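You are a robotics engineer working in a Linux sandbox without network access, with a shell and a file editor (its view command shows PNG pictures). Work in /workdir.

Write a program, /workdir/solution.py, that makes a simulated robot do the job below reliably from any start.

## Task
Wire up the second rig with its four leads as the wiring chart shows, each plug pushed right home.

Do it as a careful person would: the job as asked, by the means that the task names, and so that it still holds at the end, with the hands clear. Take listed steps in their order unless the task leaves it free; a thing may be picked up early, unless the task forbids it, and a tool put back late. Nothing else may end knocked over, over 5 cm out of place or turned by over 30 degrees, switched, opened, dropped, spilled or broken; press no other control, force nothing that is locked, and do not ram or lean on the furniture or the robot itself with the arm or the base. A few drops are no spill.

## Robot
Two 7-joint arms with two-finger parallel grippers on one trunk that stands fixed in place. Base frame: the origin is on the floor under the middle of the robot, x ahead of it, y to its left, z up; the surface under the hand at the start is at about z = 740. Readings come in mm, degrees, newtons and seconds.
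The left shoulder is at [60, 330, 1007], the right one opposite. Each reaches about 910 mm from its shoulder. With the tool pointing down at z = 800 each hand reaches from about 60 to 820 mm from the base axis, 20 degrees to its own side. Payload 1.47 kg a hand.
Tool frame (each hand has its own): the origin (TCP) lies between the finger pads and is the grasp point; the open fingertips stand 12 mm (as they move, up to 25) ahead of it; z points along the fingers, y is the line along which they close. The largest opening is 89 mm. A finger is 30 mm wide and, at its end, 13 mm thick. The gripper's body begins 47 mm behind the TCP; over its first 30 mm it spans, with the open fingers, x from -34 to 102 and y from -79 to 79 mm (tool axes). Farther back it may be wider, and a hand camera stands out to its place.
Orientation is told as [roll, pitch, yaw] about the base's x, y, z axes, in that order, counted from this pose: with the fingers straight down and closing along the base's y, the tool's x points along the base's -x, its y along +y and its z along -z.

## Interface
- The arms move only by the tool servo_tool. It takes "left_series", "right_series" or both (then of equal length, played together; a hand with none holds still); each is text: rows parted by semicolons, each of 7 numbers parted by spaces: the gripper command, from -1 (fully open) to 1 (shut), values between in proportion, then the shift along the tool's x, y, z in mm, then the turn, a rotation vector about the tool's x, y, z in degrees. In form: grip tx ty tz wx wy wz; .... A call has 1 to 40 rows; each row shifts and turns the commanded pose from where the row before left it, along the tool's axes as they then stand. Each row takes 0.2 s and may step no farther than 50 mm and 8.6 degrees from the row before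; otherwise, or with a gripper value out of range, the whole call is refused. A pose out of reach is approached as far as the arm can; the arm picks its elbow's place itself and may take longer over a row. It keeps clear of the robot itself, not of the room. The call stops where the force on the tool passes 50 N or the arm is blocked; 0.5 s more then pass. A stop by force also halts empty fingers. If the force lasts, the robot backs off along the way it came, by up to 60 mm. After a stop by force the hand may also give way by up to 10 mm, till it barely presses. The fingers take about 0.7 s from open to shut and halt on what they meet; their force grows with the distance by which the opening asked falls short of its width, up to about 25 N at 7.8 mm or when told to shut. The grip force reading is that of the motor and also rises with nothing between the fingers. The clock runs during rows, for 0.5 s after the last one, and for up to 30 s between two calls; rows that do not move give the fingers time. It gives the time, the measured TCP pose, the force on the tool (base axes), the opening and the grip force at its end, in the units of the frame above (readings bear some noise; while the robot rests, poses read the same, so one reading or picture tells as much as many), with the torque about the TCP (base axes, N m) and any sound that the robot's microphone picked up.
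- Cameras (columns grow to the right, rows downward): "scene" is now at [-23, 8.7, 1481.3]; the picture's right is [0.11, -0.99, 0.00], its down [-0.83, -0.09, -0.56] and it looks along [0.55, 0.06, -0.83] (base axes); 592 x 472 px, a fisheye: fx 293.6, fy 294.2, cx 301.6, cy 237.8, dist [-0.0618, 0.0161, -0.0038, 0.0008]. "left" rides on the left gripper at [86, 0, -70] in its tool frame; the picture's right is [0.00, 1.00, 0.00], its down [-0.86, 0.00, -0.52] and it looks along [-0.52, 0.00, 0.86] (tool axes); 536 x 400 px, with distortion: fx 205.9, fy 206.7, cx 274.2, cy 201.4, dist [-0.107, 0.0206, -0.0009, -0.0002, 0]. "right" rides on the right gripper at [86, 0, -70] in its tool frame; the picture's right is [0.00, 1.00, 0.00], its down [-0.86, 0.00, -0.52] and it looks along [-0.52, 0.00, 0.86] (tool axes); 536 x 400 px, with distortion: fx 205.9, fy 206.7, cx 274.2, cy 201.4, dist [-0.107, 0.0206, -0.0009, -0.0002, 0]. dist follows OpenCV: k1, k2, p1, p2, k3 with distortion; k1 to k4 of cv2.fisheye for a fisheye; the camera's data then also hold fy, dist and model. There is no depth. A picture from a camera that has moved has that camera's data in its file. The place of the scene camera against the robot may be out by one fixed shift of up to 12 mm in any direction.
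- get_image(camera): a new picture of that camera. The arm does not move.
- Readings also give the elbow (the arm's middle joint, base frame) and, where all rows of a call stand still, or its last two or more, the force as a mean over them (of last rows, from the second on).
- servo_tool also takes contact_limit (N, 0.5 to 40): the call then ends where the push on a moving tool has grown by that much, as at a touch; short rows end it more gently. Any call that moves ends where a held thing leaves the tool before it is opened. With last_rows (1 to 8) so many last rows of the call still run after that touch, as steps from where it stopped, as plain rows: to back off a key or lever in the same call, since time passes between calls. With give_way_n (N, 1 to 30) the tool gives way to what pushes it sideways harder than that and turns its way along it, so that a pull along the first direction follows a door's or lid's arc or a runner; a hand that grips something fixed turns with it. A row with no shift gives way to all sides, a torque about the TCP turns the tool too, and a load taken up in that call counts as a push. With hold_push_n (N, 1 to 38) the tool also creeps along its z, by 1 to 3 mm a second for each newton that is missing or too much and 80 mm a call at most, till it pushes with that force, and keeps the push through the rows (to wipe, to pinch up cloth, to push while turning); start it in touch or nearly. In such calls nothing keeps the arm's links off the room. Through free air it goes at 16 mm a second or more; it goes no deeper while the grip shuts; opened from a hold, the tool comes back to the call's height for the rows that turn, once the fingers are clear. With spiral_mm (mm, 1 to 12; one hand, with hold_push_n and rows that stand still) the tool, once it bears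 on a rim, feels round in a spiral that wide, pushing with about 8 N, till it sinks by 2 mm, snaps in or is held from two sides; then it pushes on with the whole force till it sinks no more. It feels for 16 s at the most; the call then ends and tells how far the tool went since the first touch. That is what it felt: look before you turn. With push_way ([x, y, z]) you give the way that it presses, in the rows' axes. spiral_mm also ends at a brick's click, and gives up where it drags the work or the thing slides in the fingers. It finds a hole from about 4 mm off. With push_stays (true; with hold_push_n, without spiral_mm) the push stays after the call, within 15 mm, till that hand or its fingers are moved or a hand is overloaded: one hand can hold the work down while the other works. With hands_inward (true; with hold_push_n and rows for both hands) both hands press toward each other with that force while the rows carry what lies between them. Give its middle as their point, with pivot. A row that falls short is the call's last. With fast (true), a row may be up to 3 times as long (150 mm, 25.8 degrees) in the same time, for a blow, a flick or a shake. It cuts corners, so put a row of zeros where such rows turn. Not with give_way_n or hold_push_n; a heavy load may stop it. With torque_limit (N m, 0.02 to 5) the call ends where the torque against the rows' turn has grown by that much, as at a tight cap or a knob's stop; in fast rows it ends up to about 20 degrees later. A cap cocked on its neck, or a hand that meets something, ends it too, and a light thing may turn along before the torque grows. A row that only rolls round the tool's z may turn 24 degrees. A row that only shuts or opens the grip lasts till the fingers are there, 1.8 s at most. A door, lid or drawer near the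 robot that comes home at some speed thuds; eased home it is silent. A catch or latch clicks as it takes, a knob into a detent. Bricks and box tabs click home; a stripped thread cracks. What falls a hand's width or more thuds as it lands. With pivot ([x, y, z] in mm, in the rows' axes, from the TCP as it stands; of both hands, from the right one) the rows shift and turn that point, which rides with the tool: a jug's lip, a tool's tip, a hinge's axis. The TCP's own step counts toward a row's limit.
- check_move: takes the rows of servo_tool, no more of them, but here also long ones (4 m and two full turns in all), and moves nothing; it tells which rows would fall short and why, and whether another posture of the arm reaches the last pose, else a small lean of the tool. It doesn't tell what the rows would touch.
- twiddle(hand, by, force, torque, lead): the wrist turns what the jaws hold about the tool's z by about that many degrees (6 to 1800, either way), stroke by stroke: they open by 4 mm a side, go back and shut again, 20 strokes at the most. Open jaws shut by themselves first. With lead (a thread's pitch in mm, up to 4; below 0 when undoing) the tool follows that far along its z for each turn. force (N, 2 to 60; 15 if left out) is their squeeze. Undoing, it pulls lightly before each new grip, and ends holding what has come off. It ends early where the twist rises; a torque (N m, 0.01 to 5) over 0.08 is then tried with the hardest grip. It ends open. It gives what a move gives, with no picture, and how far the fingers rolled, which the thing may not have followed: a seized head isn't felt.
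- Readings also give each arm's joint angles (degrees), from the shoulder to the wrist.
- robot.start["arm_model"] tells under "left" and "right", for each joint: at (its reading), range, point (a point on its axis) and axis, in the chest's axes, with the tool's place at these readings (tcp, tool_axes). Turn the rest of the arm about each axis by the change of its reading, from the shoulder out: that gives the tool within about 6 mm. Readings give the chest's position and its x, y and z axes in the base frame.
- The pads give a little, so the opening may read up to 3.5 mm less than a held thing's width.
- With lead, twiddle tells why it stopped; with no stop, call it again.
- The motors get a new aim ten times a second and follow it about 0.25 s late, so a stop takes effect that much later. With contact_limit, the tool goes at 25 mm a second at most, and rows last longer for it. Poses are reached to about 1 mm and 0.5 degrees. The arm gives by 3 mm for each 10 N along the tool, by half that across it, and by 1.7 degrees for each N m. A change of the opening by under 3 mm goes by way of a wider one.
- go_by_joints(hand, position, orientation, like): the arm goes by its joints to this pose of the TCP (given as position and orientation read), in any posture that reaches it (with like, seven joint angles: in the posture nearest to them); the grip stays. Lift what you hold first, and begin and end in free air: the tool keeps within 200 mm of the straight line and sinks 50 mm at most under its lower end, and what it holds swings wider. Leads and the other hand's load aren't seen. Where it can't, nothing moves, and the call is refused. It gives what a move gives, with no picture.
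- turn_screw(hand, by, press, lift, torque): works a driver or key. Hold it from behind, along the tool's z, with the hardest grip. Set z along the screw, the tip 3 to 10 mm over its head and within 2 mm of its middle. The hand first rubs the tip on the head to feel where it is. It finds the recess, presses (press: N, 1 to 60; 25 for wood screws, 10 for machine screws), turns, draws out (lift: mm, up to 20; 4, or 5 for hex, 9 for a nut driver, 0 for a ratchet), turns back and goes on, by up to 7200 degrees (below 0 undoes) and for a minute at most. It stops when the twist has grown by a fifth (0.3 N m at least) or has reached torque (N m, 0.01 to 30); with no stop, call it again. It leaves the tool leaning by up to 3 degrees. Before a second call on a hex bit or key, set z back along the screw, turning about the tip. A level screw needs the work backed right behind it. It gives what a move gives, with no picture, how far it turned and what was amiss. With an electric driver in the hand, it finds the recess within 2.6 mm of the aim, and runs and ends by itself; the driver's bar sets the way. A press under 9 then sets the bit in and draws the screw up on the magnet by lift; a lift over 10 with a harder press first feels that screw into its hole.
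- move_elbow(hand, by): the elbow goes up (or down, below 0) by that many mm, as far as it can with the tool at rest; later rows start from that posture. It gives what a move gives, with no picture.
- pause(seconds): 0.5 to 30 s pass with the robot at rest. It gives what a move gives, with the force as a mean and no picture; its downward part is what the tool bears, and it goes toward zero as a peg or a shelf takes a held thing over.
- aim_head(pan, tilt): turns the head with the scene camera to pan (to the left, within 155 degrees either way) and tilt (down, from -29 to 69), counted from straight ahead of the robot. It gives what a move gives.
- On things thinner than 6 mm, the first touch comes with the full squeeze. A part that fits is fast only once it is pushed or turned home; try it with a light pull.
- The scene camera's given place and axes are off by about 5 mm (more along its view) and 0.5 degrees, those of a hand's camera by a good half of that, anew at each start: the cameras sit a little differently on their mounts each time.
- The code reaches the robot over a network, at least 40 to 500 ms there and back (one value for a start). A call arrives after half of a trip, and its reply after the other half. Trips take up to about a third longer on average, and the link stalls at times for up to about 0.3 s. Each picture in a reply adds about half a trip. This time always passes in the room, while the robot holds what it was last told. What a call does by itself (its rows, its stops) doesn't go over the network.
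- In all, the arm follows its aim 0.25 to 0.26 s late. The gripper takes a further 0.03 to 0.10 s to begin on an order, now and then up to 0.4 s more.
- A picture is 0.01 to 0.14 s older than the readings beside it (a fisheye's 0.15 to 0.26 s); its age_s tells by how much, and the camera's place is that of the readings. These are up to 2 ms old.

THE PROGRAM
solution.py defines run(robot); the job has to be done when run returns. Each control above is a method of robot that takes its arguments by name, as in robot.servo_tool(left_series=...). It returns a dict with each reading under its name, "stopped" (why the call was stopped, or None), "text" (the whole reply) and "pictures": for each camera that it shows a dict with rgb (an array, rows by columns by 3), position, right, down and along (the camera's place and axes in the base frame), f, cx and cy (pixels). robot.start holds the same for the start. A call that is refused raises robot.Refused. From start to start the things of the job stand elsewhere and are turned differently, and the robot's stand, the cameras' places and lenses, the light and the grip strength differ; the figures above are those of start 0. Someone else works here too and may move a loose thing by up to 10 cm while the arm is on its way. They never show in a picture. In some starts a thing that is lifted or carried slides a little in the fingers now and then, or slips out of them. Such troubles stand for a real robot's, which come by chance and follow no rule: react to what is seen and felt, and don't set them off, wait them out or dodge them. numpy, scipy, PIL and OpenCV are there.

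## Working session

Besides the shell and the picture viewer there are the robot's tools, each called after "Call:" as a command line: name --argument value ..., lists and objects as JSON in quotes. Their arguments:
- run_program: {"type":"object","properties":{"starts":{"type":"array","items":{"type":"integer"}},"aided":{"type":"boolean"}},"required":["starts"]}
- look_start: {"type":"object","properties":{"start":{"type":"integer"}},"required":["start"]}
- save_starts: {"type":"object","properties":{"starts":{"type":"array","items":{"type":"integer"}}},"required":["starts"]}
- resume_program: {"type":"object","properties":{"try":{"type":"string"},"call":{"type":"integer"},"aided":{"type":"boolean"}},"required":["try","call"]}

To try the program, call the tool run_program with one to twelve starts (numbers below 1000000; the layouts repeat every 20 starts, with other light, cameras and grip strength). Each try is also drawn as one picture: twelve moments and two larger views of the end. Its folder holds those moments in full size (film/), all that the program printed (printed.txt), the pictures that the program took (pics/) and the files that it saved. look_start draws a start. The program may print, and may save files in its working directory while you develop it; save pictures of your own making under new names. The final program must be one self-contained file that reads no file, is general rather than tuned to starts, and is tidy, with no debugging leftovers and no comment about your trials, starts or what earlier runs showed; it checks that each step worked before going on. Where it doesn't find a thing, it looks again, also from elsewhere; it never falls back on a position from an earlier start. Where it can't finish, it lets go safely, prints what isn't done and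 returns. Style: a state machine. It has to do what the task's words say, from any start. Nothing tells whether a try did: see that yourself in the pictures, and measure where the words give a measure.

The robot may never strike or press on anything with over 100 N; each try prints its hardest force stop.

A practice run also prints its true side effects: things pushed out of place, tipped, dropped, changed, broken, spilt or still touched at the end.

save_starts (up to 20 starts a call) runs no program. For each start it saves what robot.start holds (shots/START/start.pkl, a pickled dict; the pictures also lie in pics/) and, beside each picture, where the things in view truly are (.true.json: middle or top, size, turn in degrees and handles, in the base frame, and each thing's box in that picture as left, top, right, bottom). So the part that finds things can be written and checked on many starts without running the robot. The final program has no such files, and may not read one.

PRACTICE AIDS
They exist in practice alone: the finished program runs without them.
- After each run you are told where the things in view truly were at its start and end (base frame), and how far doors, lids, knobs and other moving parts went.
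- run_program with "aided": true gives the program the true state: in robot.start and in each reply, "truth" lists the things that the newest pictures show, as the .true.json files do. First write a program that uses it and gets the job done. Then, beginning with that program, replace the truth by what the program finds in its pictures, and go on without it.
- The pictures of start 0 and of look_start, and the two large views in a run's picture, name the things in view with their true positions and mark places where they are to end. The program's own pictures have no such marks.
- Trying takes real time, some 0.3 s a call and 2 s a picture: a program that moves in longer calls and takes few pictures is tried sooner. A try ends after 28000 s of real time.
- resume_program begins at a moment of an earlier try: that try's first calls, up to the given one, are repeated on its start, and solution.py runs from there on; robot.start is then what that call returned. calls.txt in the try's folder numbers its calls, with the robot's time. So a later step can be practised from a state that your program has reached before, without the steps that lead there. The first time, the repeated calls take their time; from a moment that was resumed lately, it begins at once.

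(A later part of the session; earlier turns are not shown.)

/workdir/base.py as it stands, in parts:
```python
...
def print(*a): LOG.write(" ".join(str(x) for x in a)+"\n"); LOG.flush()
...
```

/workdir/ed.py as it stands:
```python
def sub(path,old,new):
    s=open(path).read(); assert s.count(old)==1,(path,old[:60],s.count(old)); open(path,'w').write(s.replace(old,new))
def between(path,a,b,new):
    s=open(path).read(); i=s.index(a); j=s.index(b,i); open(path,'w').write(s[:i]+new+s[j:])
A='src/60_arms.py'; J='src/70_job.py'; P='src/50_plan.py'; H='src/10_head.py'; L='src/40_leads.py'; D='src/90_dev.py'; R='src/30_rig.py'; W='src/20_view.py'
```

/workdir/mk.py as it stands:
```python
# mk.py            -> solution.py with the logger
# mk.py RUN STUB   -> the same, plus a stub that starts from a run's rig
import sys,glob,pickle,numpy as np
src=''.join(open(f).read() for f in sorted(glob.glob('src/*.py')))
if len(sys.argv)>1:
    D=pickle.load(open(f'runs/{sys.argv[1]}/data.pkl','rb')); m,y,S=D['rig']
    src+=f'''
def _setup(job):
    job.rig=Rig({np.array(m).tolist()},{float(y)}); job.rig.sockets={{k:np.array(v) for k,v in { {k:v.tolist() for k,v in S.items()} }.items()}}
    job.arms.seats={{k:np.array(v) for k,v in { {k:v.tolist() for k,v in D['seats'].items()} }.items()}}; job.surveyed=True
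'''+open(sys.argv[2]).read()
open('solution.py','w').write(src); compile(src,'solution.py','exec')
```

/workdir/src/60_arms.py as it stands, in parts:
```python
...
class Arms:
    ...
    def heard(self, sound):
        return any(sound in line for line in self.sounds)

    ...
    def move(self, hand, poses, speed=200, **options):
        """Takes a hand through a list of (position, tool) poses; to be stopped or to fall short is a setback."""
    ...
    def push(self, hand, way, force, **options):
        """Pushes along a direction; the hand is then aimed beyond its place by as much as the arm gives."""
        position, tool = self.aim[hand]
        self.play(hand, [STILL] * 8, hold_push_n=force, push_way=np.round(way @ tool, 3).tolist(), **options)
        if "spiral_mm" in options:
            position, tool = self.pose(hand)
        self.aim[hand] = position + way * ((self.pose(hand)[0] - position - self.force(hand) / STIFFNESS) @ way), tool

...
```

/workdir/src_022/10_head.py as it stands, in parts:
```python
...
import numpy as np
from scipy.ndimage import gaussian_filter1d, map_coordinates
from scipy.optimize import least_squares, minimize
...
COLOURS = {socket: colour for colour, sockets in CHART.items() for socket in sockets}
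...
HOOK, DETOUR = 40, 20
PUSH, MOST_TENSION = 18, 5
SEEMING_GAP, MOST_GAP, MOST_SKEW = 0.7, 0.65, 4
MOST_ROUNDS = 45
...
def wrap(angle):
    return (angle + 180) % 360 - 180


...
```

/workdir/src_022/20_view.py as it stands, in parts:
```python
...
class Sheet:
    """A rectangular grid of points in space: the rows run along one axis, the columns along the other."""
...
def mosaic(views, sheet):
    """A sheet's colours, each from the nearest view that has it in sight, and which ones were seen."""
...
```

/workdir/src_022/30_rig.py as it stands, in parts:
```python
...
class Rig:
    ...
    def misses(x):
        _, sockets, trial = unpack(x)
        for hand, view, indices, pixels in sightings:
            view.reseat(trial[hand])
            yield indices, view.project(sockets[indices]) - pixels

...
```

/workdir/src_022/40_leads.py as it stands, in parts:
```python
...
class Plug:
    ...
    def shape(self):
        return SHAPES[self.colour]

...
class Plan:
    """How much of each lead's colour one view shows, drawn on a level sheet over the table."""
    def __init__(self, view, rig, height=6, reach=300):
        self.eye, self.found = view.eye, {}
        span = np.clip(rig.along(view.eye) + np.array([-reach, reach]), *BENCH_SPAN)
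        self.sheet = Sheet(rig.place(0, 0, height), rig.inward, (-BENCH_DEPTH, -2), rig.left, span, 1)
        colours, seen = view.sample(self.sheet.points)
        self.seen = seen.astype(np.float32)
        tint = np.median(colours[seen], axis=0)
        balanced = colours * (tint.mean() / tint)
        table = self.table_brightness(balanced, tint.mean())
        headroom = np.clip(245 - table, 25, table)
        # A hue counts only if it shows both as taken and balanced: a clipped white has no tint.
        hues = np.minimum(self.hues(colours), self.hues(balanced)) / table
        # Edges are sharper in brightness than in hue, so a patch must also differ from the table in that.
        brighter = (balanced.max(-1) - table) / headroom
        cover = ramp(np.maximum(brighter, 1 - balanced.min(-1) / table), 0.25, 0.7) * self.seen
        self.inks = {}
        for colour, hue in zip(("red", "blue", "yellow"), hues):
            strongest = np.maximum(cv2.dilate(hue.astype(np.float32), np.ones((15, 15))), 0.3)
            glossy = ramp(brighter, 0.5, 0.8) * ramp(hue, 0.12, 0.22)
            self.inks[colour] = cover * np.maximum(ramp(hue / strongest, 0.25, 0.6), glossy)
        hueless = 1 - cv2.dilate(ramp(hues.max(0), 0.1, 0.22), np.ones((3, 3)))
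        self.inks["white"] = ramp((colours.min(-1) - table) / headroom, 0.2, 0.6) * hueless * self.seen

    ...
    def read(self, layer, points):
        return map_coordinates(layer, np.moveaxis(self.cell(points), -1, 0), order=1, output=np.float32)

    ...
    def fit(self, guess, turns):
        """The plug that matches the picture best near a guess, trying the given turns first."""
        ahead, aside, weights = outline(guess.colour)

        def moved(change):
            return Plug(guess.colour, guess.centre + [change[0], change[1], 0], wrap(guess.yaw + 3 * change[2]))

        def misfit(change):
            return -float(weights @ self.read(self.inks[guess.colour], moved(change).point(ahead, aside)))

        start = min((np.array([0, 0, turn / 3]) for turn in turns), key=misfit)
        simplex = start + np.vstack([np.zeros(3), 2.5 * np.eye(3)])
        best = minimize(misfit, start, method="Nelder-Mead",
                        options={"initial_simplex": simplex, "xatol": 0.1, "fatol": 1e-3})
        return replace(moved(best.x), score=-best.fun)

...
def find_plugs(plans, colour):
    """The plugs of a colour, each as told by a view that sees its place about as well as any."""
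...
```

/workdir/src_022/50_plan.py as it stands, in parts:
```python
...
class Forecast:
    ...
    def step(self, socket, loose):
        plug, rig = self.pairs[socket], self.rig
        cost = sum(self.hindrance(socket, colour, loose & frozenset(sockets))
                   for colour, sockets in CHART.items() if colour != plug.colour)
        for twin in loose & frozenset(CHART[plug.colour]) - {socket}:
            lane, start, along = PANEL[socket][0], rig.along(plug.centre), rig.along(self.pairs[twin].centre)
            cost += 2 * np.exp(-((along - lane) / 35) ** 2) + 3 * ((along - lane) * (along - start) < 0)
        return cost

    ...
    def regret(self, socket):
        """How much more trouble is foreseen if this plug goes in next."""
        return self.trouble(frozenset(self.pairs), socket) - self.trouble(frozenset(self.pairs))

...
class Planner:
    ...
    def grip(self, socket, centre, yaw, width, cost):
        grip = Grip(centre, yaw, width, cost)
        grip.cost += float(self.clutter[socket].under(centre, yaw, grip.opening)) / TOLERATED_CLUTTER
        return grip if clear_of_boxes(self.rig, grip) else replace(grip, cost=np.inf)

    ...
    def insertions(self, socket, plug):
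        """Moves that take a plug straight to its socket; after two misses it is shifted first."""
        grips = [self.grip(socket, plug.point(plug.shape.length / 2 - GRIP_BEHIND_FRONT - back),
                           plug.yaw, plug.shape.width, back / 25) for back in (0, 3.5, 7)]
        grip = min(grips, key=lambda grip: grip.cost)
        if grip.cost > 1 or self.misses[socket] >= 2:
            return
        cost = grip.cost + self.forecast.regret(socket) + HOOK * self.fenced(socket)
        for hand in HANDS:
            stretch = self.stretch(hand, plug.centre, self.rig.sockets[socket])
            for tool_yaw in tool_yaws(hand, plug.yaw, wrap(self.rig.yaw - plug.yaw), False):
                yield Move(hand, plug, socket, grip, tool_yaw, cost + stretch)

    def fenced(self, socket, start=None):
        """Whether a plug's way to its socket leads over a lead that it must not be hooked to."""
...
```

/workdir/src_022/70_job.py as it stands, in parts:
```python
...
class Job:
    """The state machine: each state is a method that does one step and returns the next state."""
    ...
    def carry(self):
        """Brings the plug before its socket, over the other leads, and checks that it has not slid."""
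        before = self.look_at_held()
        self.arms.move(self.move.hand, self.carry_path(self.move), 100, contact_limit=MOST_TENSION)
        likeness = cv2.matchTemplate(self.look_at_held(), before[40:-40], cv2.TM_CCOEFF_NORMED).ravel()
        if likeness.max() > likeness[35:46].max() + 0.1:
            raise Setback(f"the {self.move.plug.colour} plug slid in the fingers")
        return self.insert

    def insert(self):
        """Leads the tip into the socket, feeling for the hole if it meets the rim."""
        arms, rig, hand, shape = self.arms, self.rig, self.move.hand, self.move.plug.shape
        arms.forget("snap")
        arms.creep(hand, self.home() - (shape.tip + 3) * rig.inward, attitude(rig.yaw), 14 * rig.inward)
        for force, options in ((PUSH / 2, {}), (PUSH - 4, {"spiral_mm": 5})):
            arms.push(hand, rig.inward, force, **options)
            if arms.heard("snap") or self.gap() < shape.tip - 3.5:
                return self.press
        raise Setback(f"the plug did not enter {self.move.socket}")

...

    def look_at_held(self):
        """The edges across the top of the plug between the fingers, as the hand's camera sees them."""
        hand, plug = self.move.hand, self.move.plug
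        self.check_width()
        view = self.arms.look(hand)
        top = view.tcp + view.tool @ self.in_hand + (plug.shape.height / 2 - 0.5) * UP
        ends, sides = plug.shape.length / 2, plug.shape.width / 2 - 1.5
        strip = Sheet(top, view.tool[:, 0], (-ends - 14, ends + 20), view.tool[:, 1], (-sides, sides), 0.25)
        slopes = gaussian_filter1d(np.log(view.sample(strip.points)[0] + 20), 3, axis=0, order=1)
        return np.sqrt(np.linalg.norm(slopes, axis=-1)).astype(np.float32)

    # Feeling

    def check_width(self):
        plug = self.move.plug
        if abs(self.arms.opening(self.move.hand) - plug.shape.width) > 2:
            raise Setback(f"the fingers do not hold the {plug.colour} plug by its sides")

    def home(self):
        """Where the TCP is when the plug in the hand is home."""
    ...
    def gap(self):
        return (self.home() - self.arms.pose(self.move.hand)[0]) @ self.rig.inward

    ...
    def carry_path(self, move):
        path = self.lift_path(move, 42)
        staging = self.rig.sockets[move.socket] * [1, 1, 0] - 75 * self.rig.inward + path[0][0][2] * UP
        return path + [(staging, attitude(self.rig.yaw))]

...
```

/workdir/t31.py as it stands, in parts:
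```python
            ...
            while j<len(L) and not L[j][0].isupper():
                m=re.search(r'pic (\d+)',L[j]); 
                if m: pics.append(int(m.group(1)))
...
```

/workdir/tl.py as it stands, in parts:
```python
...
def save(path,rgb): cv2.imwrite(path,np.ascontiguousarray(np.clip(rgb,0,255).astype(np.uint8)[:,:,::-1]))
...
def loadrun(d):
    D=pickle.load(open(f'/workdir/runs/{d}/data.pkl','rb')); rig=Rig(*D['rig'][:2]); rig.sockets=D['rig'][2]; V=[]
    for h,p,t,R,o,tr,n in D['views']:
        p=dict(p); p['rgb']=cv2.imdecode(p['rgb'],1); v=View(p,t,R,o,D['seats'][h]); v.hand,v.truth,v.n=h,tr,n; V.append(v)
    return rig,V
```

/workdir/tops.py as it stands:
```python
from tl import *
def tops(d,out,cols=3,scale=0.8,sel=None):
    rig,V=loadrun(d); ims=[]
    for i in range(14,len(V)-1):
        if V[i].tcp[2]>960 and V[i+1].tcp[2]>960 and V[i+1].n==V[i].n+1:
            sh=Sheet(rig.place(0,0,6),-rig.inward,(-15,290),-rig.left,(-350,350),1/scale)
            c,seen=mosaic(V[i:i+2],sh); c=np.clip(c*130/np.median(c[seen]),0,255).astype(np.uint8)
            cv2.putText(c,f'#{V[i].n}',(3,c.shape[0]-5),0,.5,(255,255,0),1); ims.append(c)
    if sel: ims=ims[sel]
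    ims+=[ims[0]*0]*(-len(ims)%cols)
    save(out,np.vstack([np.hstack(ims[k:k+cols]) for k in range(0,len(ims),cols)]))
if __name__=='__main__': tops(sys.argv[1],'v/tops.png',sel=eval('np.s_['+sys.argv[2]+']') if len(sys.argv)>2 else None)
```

View /workdir/v/tops.png

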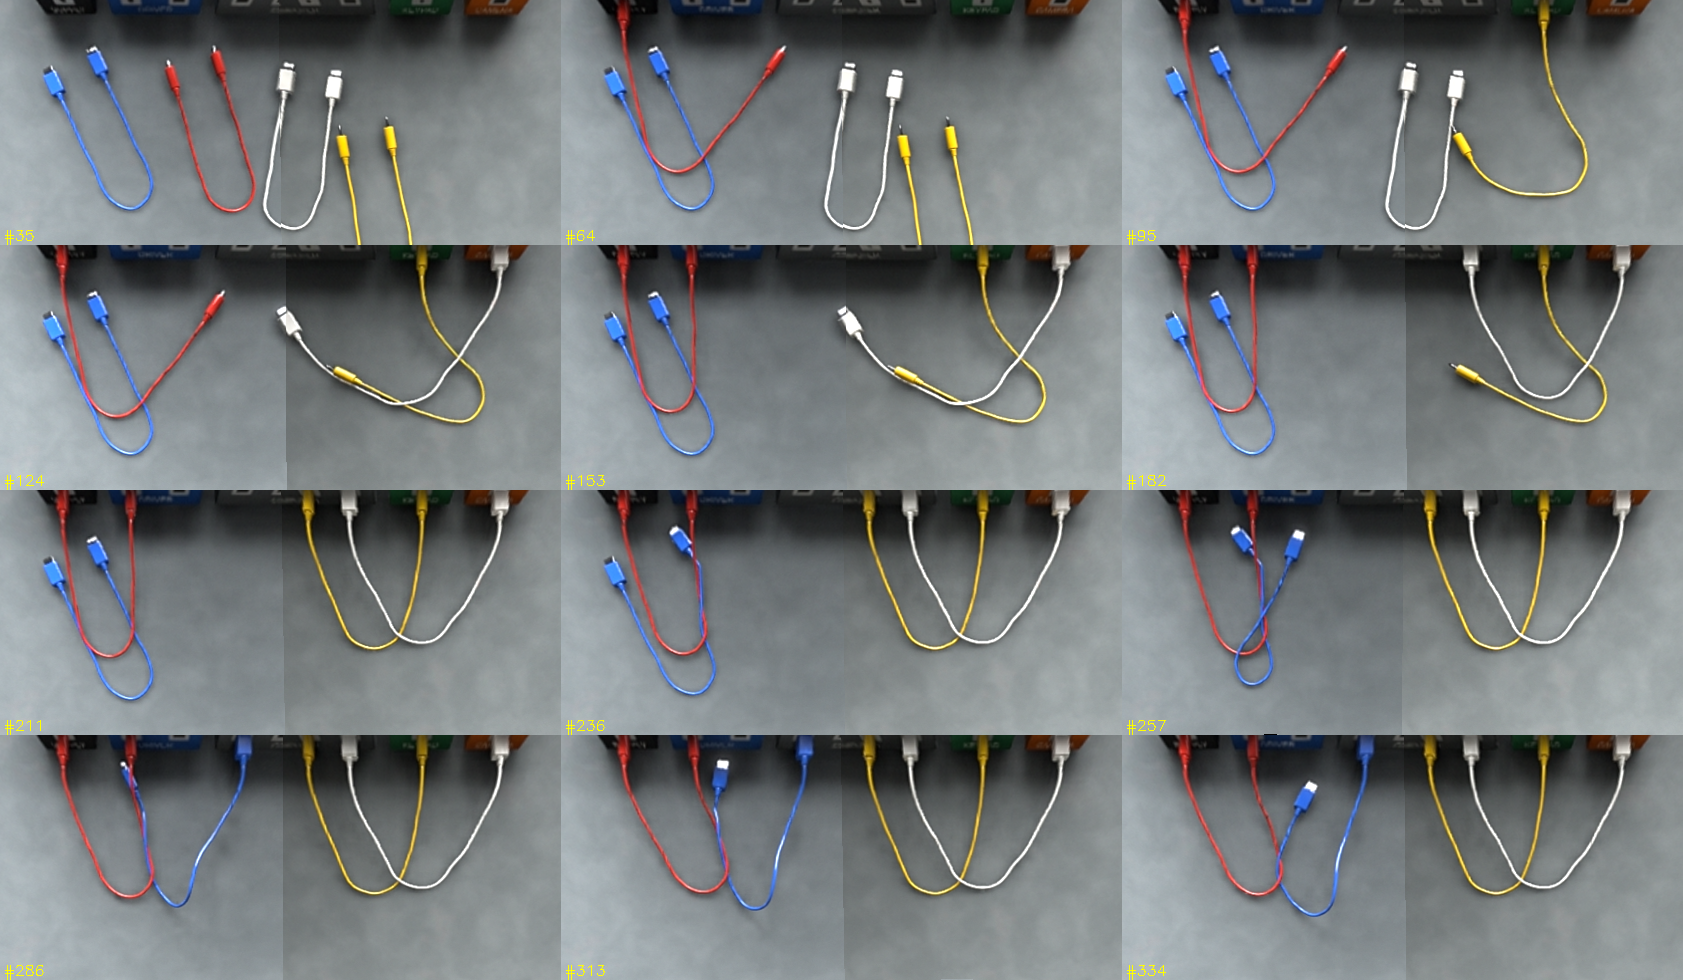

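```bash
cd /workdir && python3 - <<'E'
from ed import *
between(J,'''        """Brings the plug before its socket, over the other''','''        return self.insert''','''        """Brings the plug before its socket, over the other leads, and checks that it is still held."""
        self.check_width()
        self.arms.move(self.move.hand, self.carry_path(self.move), 100, contact_limit=MOST_TENSION)
        self.check_width()
''')
between(J,'    def look_at_held(self):','    # Feeling','')
sub(H,'from scipy.ndimage import gaussian_filter1d, map_coordinates','from scipy.ndimage import map_coordinates')
sub(J,'''        for force, options in ((PUSH / 2, {}), (PUSH - 4, {"spiral_mm": 5})):
            arms.push(hand, rig.inward, force, **options)
            if arms.heard("snap") or self.gap() < shape.tip - 3.5:
''','''        for force, options in ((PUSH / 2, {}), (PUSH - 4, {"spiral_mm": 7})):
            arms.push(hand, rig.inward, force, **options)
            if arms.heard("snap") or self.gap() < ENTERED_GAP:
''')
sub(H,'SEEMING_GAP, MOST_GAP, MOST_SKEW = 0.7, 0.65, 4','ENTERED_GAP, SEEMING_GAP, MOST_GAP, MOST_SKEW = 5.5, 0.7, 0.65, 4')
sub(P,'''            cost += 2 * np.exp(-((along - lane) / 35) ** 2) + 3''','''            cost += 4 * np.exp(-((along - lane) / 35) ** 2) + 3''')
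sub(P,'''        if grip.cost > 1 or self.misses[socket] >= 2:''','''        if grip.cost > max(1, self.tries[socket] - 2) or self.misses[socket] >= 2:''')
sub(L,'''        self.eye, self.found = view.eye, {}''','''        self.eye, self.yaw, self.found = view.eye, rig.yaw, {}''')
sub(L,'''        return replace(moved(best.x), score=-best.fun)''','''        # A plug that points away from the rig is rare, and needs a better match to be believed.
        plug = moved(best.x)
        return replace(plug, score=-best.fun - 0.2 * (abs(wrap(plug.yaw - self.yaw)) > 110))''')
E
grep -h "  loose" runs/02[1-3]*/log.txt | grep -oE "[a-z]+\[[-0-9 ]+\]-?1[0-9][0-9]°s[0-9.]+" | sort | uniq -c | sort -rn | head -30; grep -lE "\]-?1[1-8][0-9]°" runs/02[1-3]*/log.txt; ls stubs; cat stubs/$(ls stubs | head -1)
```

```text
      4 yellow[450 -54]-135°s0.93
      4 blue[492 137]163°s0.68
      4 blue[383 123]-153°s0.61
      4 blue[382 123]-153°s0.62
      2 yellow[500 36]-171°s0.93
      2 yellow[450 -54]-136°s0.92
      2 yellow[444 -266]-100°s0.67
      2 blue[492 137]164°s0.67
      2 blue[492 137]163°s0.67
      2 blue[492 137]163°s0.66
      2 blue[383 123]-152°s0.62
      2 blue[382 123]-152°s0.60
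      2 blue[378 122]-172°s0.59
      1 yellow[505 -85]153°s0.60
      1 yellow[500 37]-170°s0.95
      1 yellow[500 36]-171°s0.94
      1 yellow[457 -83]-112°s0.91
      1 yellow[456 -81]-112°s0.96
      1 yellow[444 -266]-100°s0.68
      1 blue[383 123]-152°s0.61
      1 blue[382 123]-153°s0.61
runs/022_start74/log.txt
runs/023_start101/log.txt
runs/023_start108/log.txt
runs/023_start110/log.txt
runs/023_start111/log.txt
ex.py
spoil.py
sweep.py
def _prep(job):
    _setup(job); job.seated=set(COLOURS)
    return job.inspect
Job.prepare=_prep
```

```bash
cd /workdir && cat > t33.py <<'E'
from tl import *
import re,glob
ims=[];seen=set()
for f in sorted(glob.glob('runs/0[12][0-9]*/log.txt')):
    d=f.split('/')[1]; L=open(f).read().splitlines(); V=None
    for i,l in enumerate(L):
        if not l.startswith('  loose'): continue
        for m in re.finditer(r'(\w+)\[(\d+) (-?\d+)\](-?\d+)°s([\d.]+)',l):
            col,x,y,yaw,s=m.groups(); x,y,yaw=int(x),int(y),int(yaw)
            if abs(yaw)<110 or (d,col,x//15,y//15) in seen: continue
            seen.add((d,col,x//15,y//15))
            if V is None:
                try: rig,V=loadrun(d)
                except Exception: continue
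            j=i; ks=[]
            while L[j] not in('INSPECT','EXAMINE'):
                mm=re.search(r'pic (\d+)',L[j]); j-=1
                if mm: ks.append(int(mm.group(1)))
            if not V[ks[0]].truth: continue
            plans=[Plan(V[k],rig) for k in ks[:4]]
            T=[t for k in ks for t in V[k].truth if t['name']==col+' plug']
            T=min(T,key=lambda t:np.hypot(t['centre'][0]-x,t['centre'][1]-y))
            new=[p for p in find_plugs(plans,col) if np.hypot(p.centre[0]-x,p.centre[1]-y)<20]
            print(len(ims),d,m.group(0),'truth',T['centre'],T['yaw']+90,T['tilt'],'new',[(round(p.yaw),round(p.score,2)) for p in new])
            sh=Sheet([x,y,746],[-1,0,0],(-45,45),[0,-1,0],(-45,45),.6)
            c,_=mosaic([V[k] for k in ks],sh); c=np.clip(c,0,255).astype(np.uint8); cv2.putText(c,str(len(ims)),(2,14),0,.5,(0,255,0)); ims.append(c)
ims+=[ims[0]*0]*(-len(ims)%8)
save('v/a.png',np.vstack([np.hstack(ims[i:i+8]) for i in range(0,len(ims),8)]))
E
python3 t33.py
```

```text
0 010_start14 yellow[453 -65]-128°s0.94 truth [451.0, -67.0, 746.0] 231.0 90 new [(-129, np.float64(0.75))]
1 015_start8 red[381 223]-117°s0.91 truth [381.0, 222.0, 746.0] 242.0 90 new [(-117, np.float64(0.71))]
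2 015_start8 red[424 -5]114°s0.91 truth [424.0, -6.0, 746.0] 114.0 90 new [(114, np.float64(0.71))]
3 015_start8 red[399 177]-113°s0.91 truth [398.0, 177.0, 746.0] 246.0 90 new [(-113, np.float64(0.71))]
4 022_start74 yellow[450 -54]-135°s0.93 truth [446.0, -56.0, 746.0] 224.0 90 new [(-135, np.float64(0.73))]
5 022_start74 yellow[457 -83]-112°s0.91 truth [455.0, -85.0, 746.0] 248.0 90 new [(-112, np.float64(0.71))]
6 023_start101 yellow[505 -85]153°s0.60 truth [513.0, -92.0, 746.0] -35.0 90 new [(-35, np.float64(0.77))]
7 023_start101 yellow[500 37]-170°s0.95 truth [495.0, 35.0, 748.0] 183.0 81 new [(-170, np.float64(0.75)), (0, np.float64(0.51))]
8 023_start108 blue[492 137]163°s0.67 truth [491.0, 136.0, 745.0] -48.0 90 new [(-75, np.float64(0.55))]
9 023_start110 blue[383 123]-153°s0.61 truth [385.0, 123.0, 745.0] 16.0 90 new [(14, np.float64(0.55))]
```

View /workdir/v/a.png

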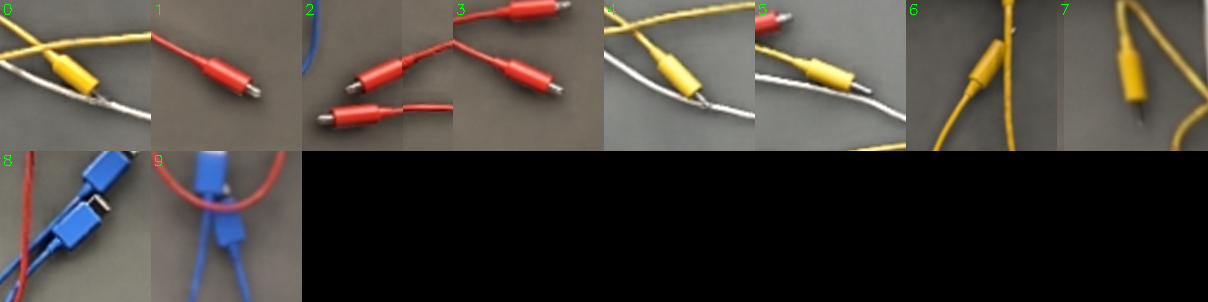

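```bash
cd /workdir && python3 - <<'E'
from ed import *
sub(L,'- 0.2 * (abs(wrap(plug.yaw - self.yaw)) > 110)','- 0.15 * (abs(wrap(plug.yaw - self.yaw)) > 110)')
sub(P,'''        cost = grip.cost + self.forecast.regret(socket) + HOOK * self.fenced(socket)''','''        cost = grip.cost + 5 * max(0.75 - plug.score, 0) + self.forecast.regret(socket) + HOOK * self.fenced(socket)''')
E
cat > stubs/keys.py <<'E'
def _prep(job):
    _setup(job); job.seated=set(COLOURS)-{"computer KEYS"}
    return job.inspect
Job.prepare=_prep
E
python3 mk.py 023_start101 stubs/keys.py
```

```text
(no output)
```

Call:
resume_program --try "023_start101" --call 379 --aided true

```text
start 101: the program ran to its end; ended at 1654 s after 402 calls; force stops 0; side effects: none; picture: runs/024_start101/film.png
truly, at the start (base frame, mm): red lead middle [317.0, 158.0, 743.0]; red plug middle [427.0, 175.0, 746.0], turned -96.0 degrees; red plug middle [421.0, 116.0, 746.0], turned -96.0 degrees; blue lead middle [423.0, 269.0, 742.0]; blue plug middle [530.0, 302.0, 745.0], turned -88.0 degrees; blue plug middle [532.0, 242.0, 745.0], turned -88.0 degrees; yellow lead middle [364.0, -61.0, 743.0]; yellow plug middle [477.0, -78.0, 746.0], turned -114.0 degrees; yellow plug middle [453.0, -133.0, 746.0], turned -114.0 degrees; white lead middle [420.0, 84.0, 743.0]; white plug middle [523.0, 46.0, 745.0], turned -125.0 degrees; white plug middle [489.0, -3.0, 745.0], turned -125.0 degrees
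truly, at the end (base frame, mm): red lead middle [460.0, 322.0, 749.0]; red plug middle [559.0, 340.0, 766.0], turned -90.0 degrees; red plug middle [559.0, 261.0, 766.0], turned -90.0 degrees; blue lead middle [502.0, 221.0, 759.0]; blue plug middle [558.0, 205.0, 766.0], turned -90.0 degrees; blue plug middle [558.0, 131.0, 766.0], turned -90.0 degrees; yellow lead middle [457.0, -31.0, 753.0]; yellow plug middle [561.0, 35.0, 766.0], turned -90.0 degrees; yellow plug middle [561.0, -97.0, 766.0], turned -90.0 degrees; white lead middle [495.0, -116.0, 755.0]; white plug middle [558.0, -13.0, 766.0], turned -90.0 degrees; white plug middle [559.0, -188.0, 766.0], turned 90.0 degrees; servo carton middle [365.0, 530.0, 750.0], turned -93.0 degrees; camera carton middle [445.0, 530.0, 748.0], turned -90.0 degrees; thick disc middle [402.0, -432.0, 746.0], turned -30.0 degrees; bearing carton middle [525.0, 530.0, 748.0], turned -86.0 degrees
truly, parts that move: brown mailer right inner wall turns from 90 (shut) to 0 (open) degrees: -0 at the start, -0 to -0 on the way, -0 at the end; brown mailer right outer wall turns from 90 (shut) to 0 (open) degrees: -0 at the start, -0 to -0 on the way, -0 at the end; brown mailer right back ear turns from 90 (shut) to 0 (open) degrees: 0 at the start, 0 to 0 on the way, 0 at the end
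Setback: the fingers do not hold the white plug by its sides.
Setback: the fingers do not hold the white plug by its sides.
All four leads are plugged in.
```

```bash
cd /workdir && sed -i 's/for i in range(14,len(V)-1)/for i in range(len(V)-1)/; s/if V\[i\].tcp\[2\]>960 and/if 960<V[i].tcp[2]<980 and/' tops.py && python3 tops.py 024_start101 ":15"; grep -nE "SETBACK|  try|^SHIFT|^CARRY|^REGRIP|^EXAM" runs/024_start101/log.txt | cut -c1-150 | grep -B1 -E "SETBACK|SHIFT|CARRY|REGRIP|EXAM" | grep -v "^--" | grep -v "CARRY"
```

```text
7:EXAMINE
34:REGRIP
48:EXAMINE
88:  try left driver POWER red[411 -20]-50°s0.89 grip[375 20] w3.5 c0.64 tool-44 cost22.16 red[373 57]-74°s1.00
97:SHIFT
117:  try left supply OUT red[431 174]-4°s0.91 grip[423 174] w12 c0.25 tool-4 cost0.76 
161:  try left driver POWER red[385 63]-90°s0.88 grip[385 63] w12 c0.00 tool90 cost23.48 red[385 63]0°s1.00
170:SHIFT
193:  try left driver POWER red[390 61]-34°s0.89 grip[384 65] w12 c0.00 tool-34 cost1.53 
231:  try right camera OUT white[444 -101]-171°s0.74 grip[423 -104] w17 c2.38 tool-171 cost23.25 white[429 -146]0°s1.00
240:SHIFT
260:  try right camera OUT white[435 -153]-6°s0.88 grip[427 -152] w17 c0.13 tool-6 cost1.16 
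270:  SETBACK the fingers do not hold the white plug by its sides
291:  try right camera OUT white[435 -154]-8°s0.89 grip[427 -153] w17 c0.14 tool-8 cost1.67 
301:  SETBACK the fingers do not hold the white plug by its sides
322:  try right computer KEYS yellow[535 -83]-8°s0.94 grip[549 -84] w12 c1.02 tool-8 cost23.67 yellow[490 -203]0°s1.00
331:SHIFT
351:  try right keypad OUT yellow[488 -200]-8°s0.94 grip[481 -198] w12 c0.00 tool-8 cost6.33 
389:  try right camera OUT white[432 -165]5°s0.98 grip[446 -164] w17 c0.23 tool5 cost28.29 white[462 -180]0°s1.00
398:SHIFT
424:  try right computer KEYS yellow[521 -95]-21°s0.84 grip[440 -70] w3.5 c0.96 tool-12 cost24.89 yellow[413 -26]-45°s1.00
433:SHIFT
453:  try left computer KEYS yellow[424 -15]-10°s0.93 grip[416 -14] w12 c0.00 tool-10 cost2.63 
491:  try right camera OUT white[458 -181]7°s0.99 grip[471 -179] w17 c0.23 tool7 cost30.81 white[488 -181]0°s1.00
500:SHIFT
520:  try right camera OUT white[486 -181]11°s0.99 grip[478 -183] w17 c0.35 tool11 cost3.39 
546:EXAMINE
```

View /workdir/v/tops.png

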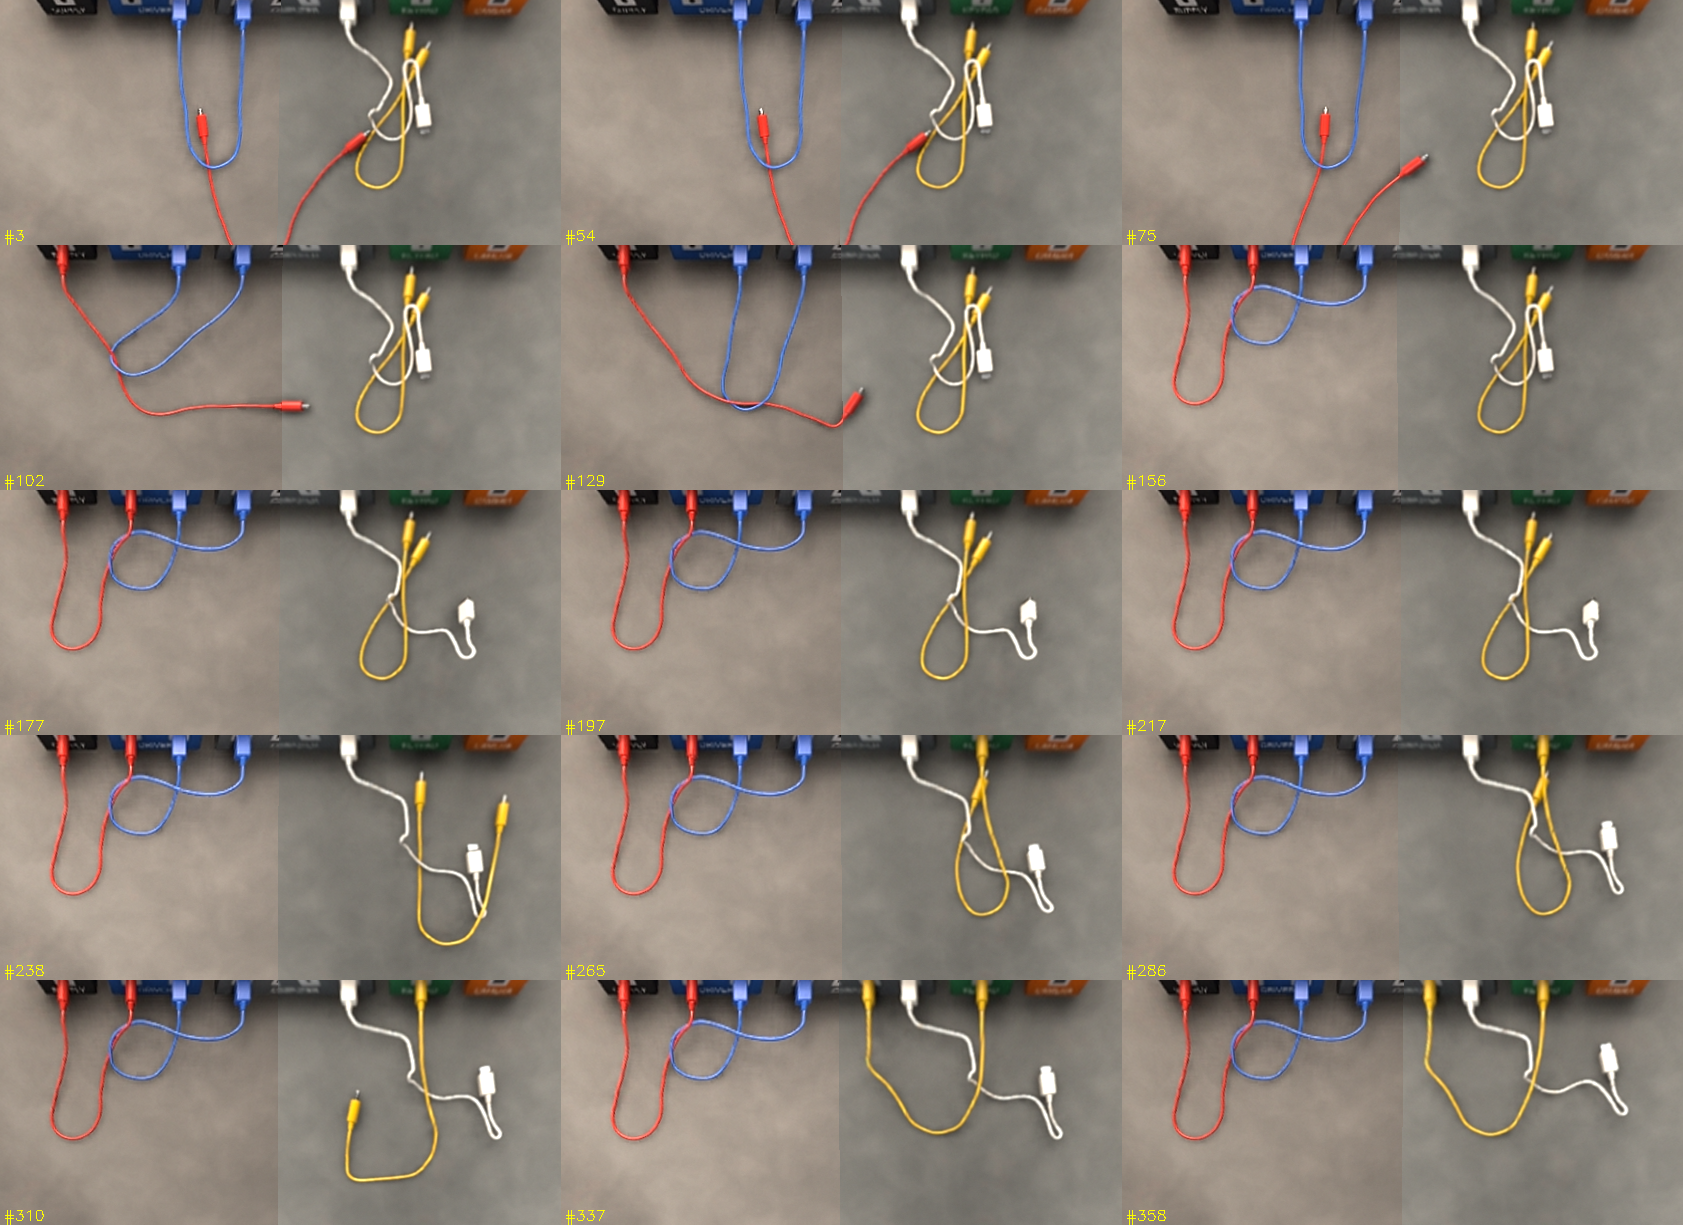

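```bash
cd /workdir && python3 mk.py
```

```text
(no output)
```

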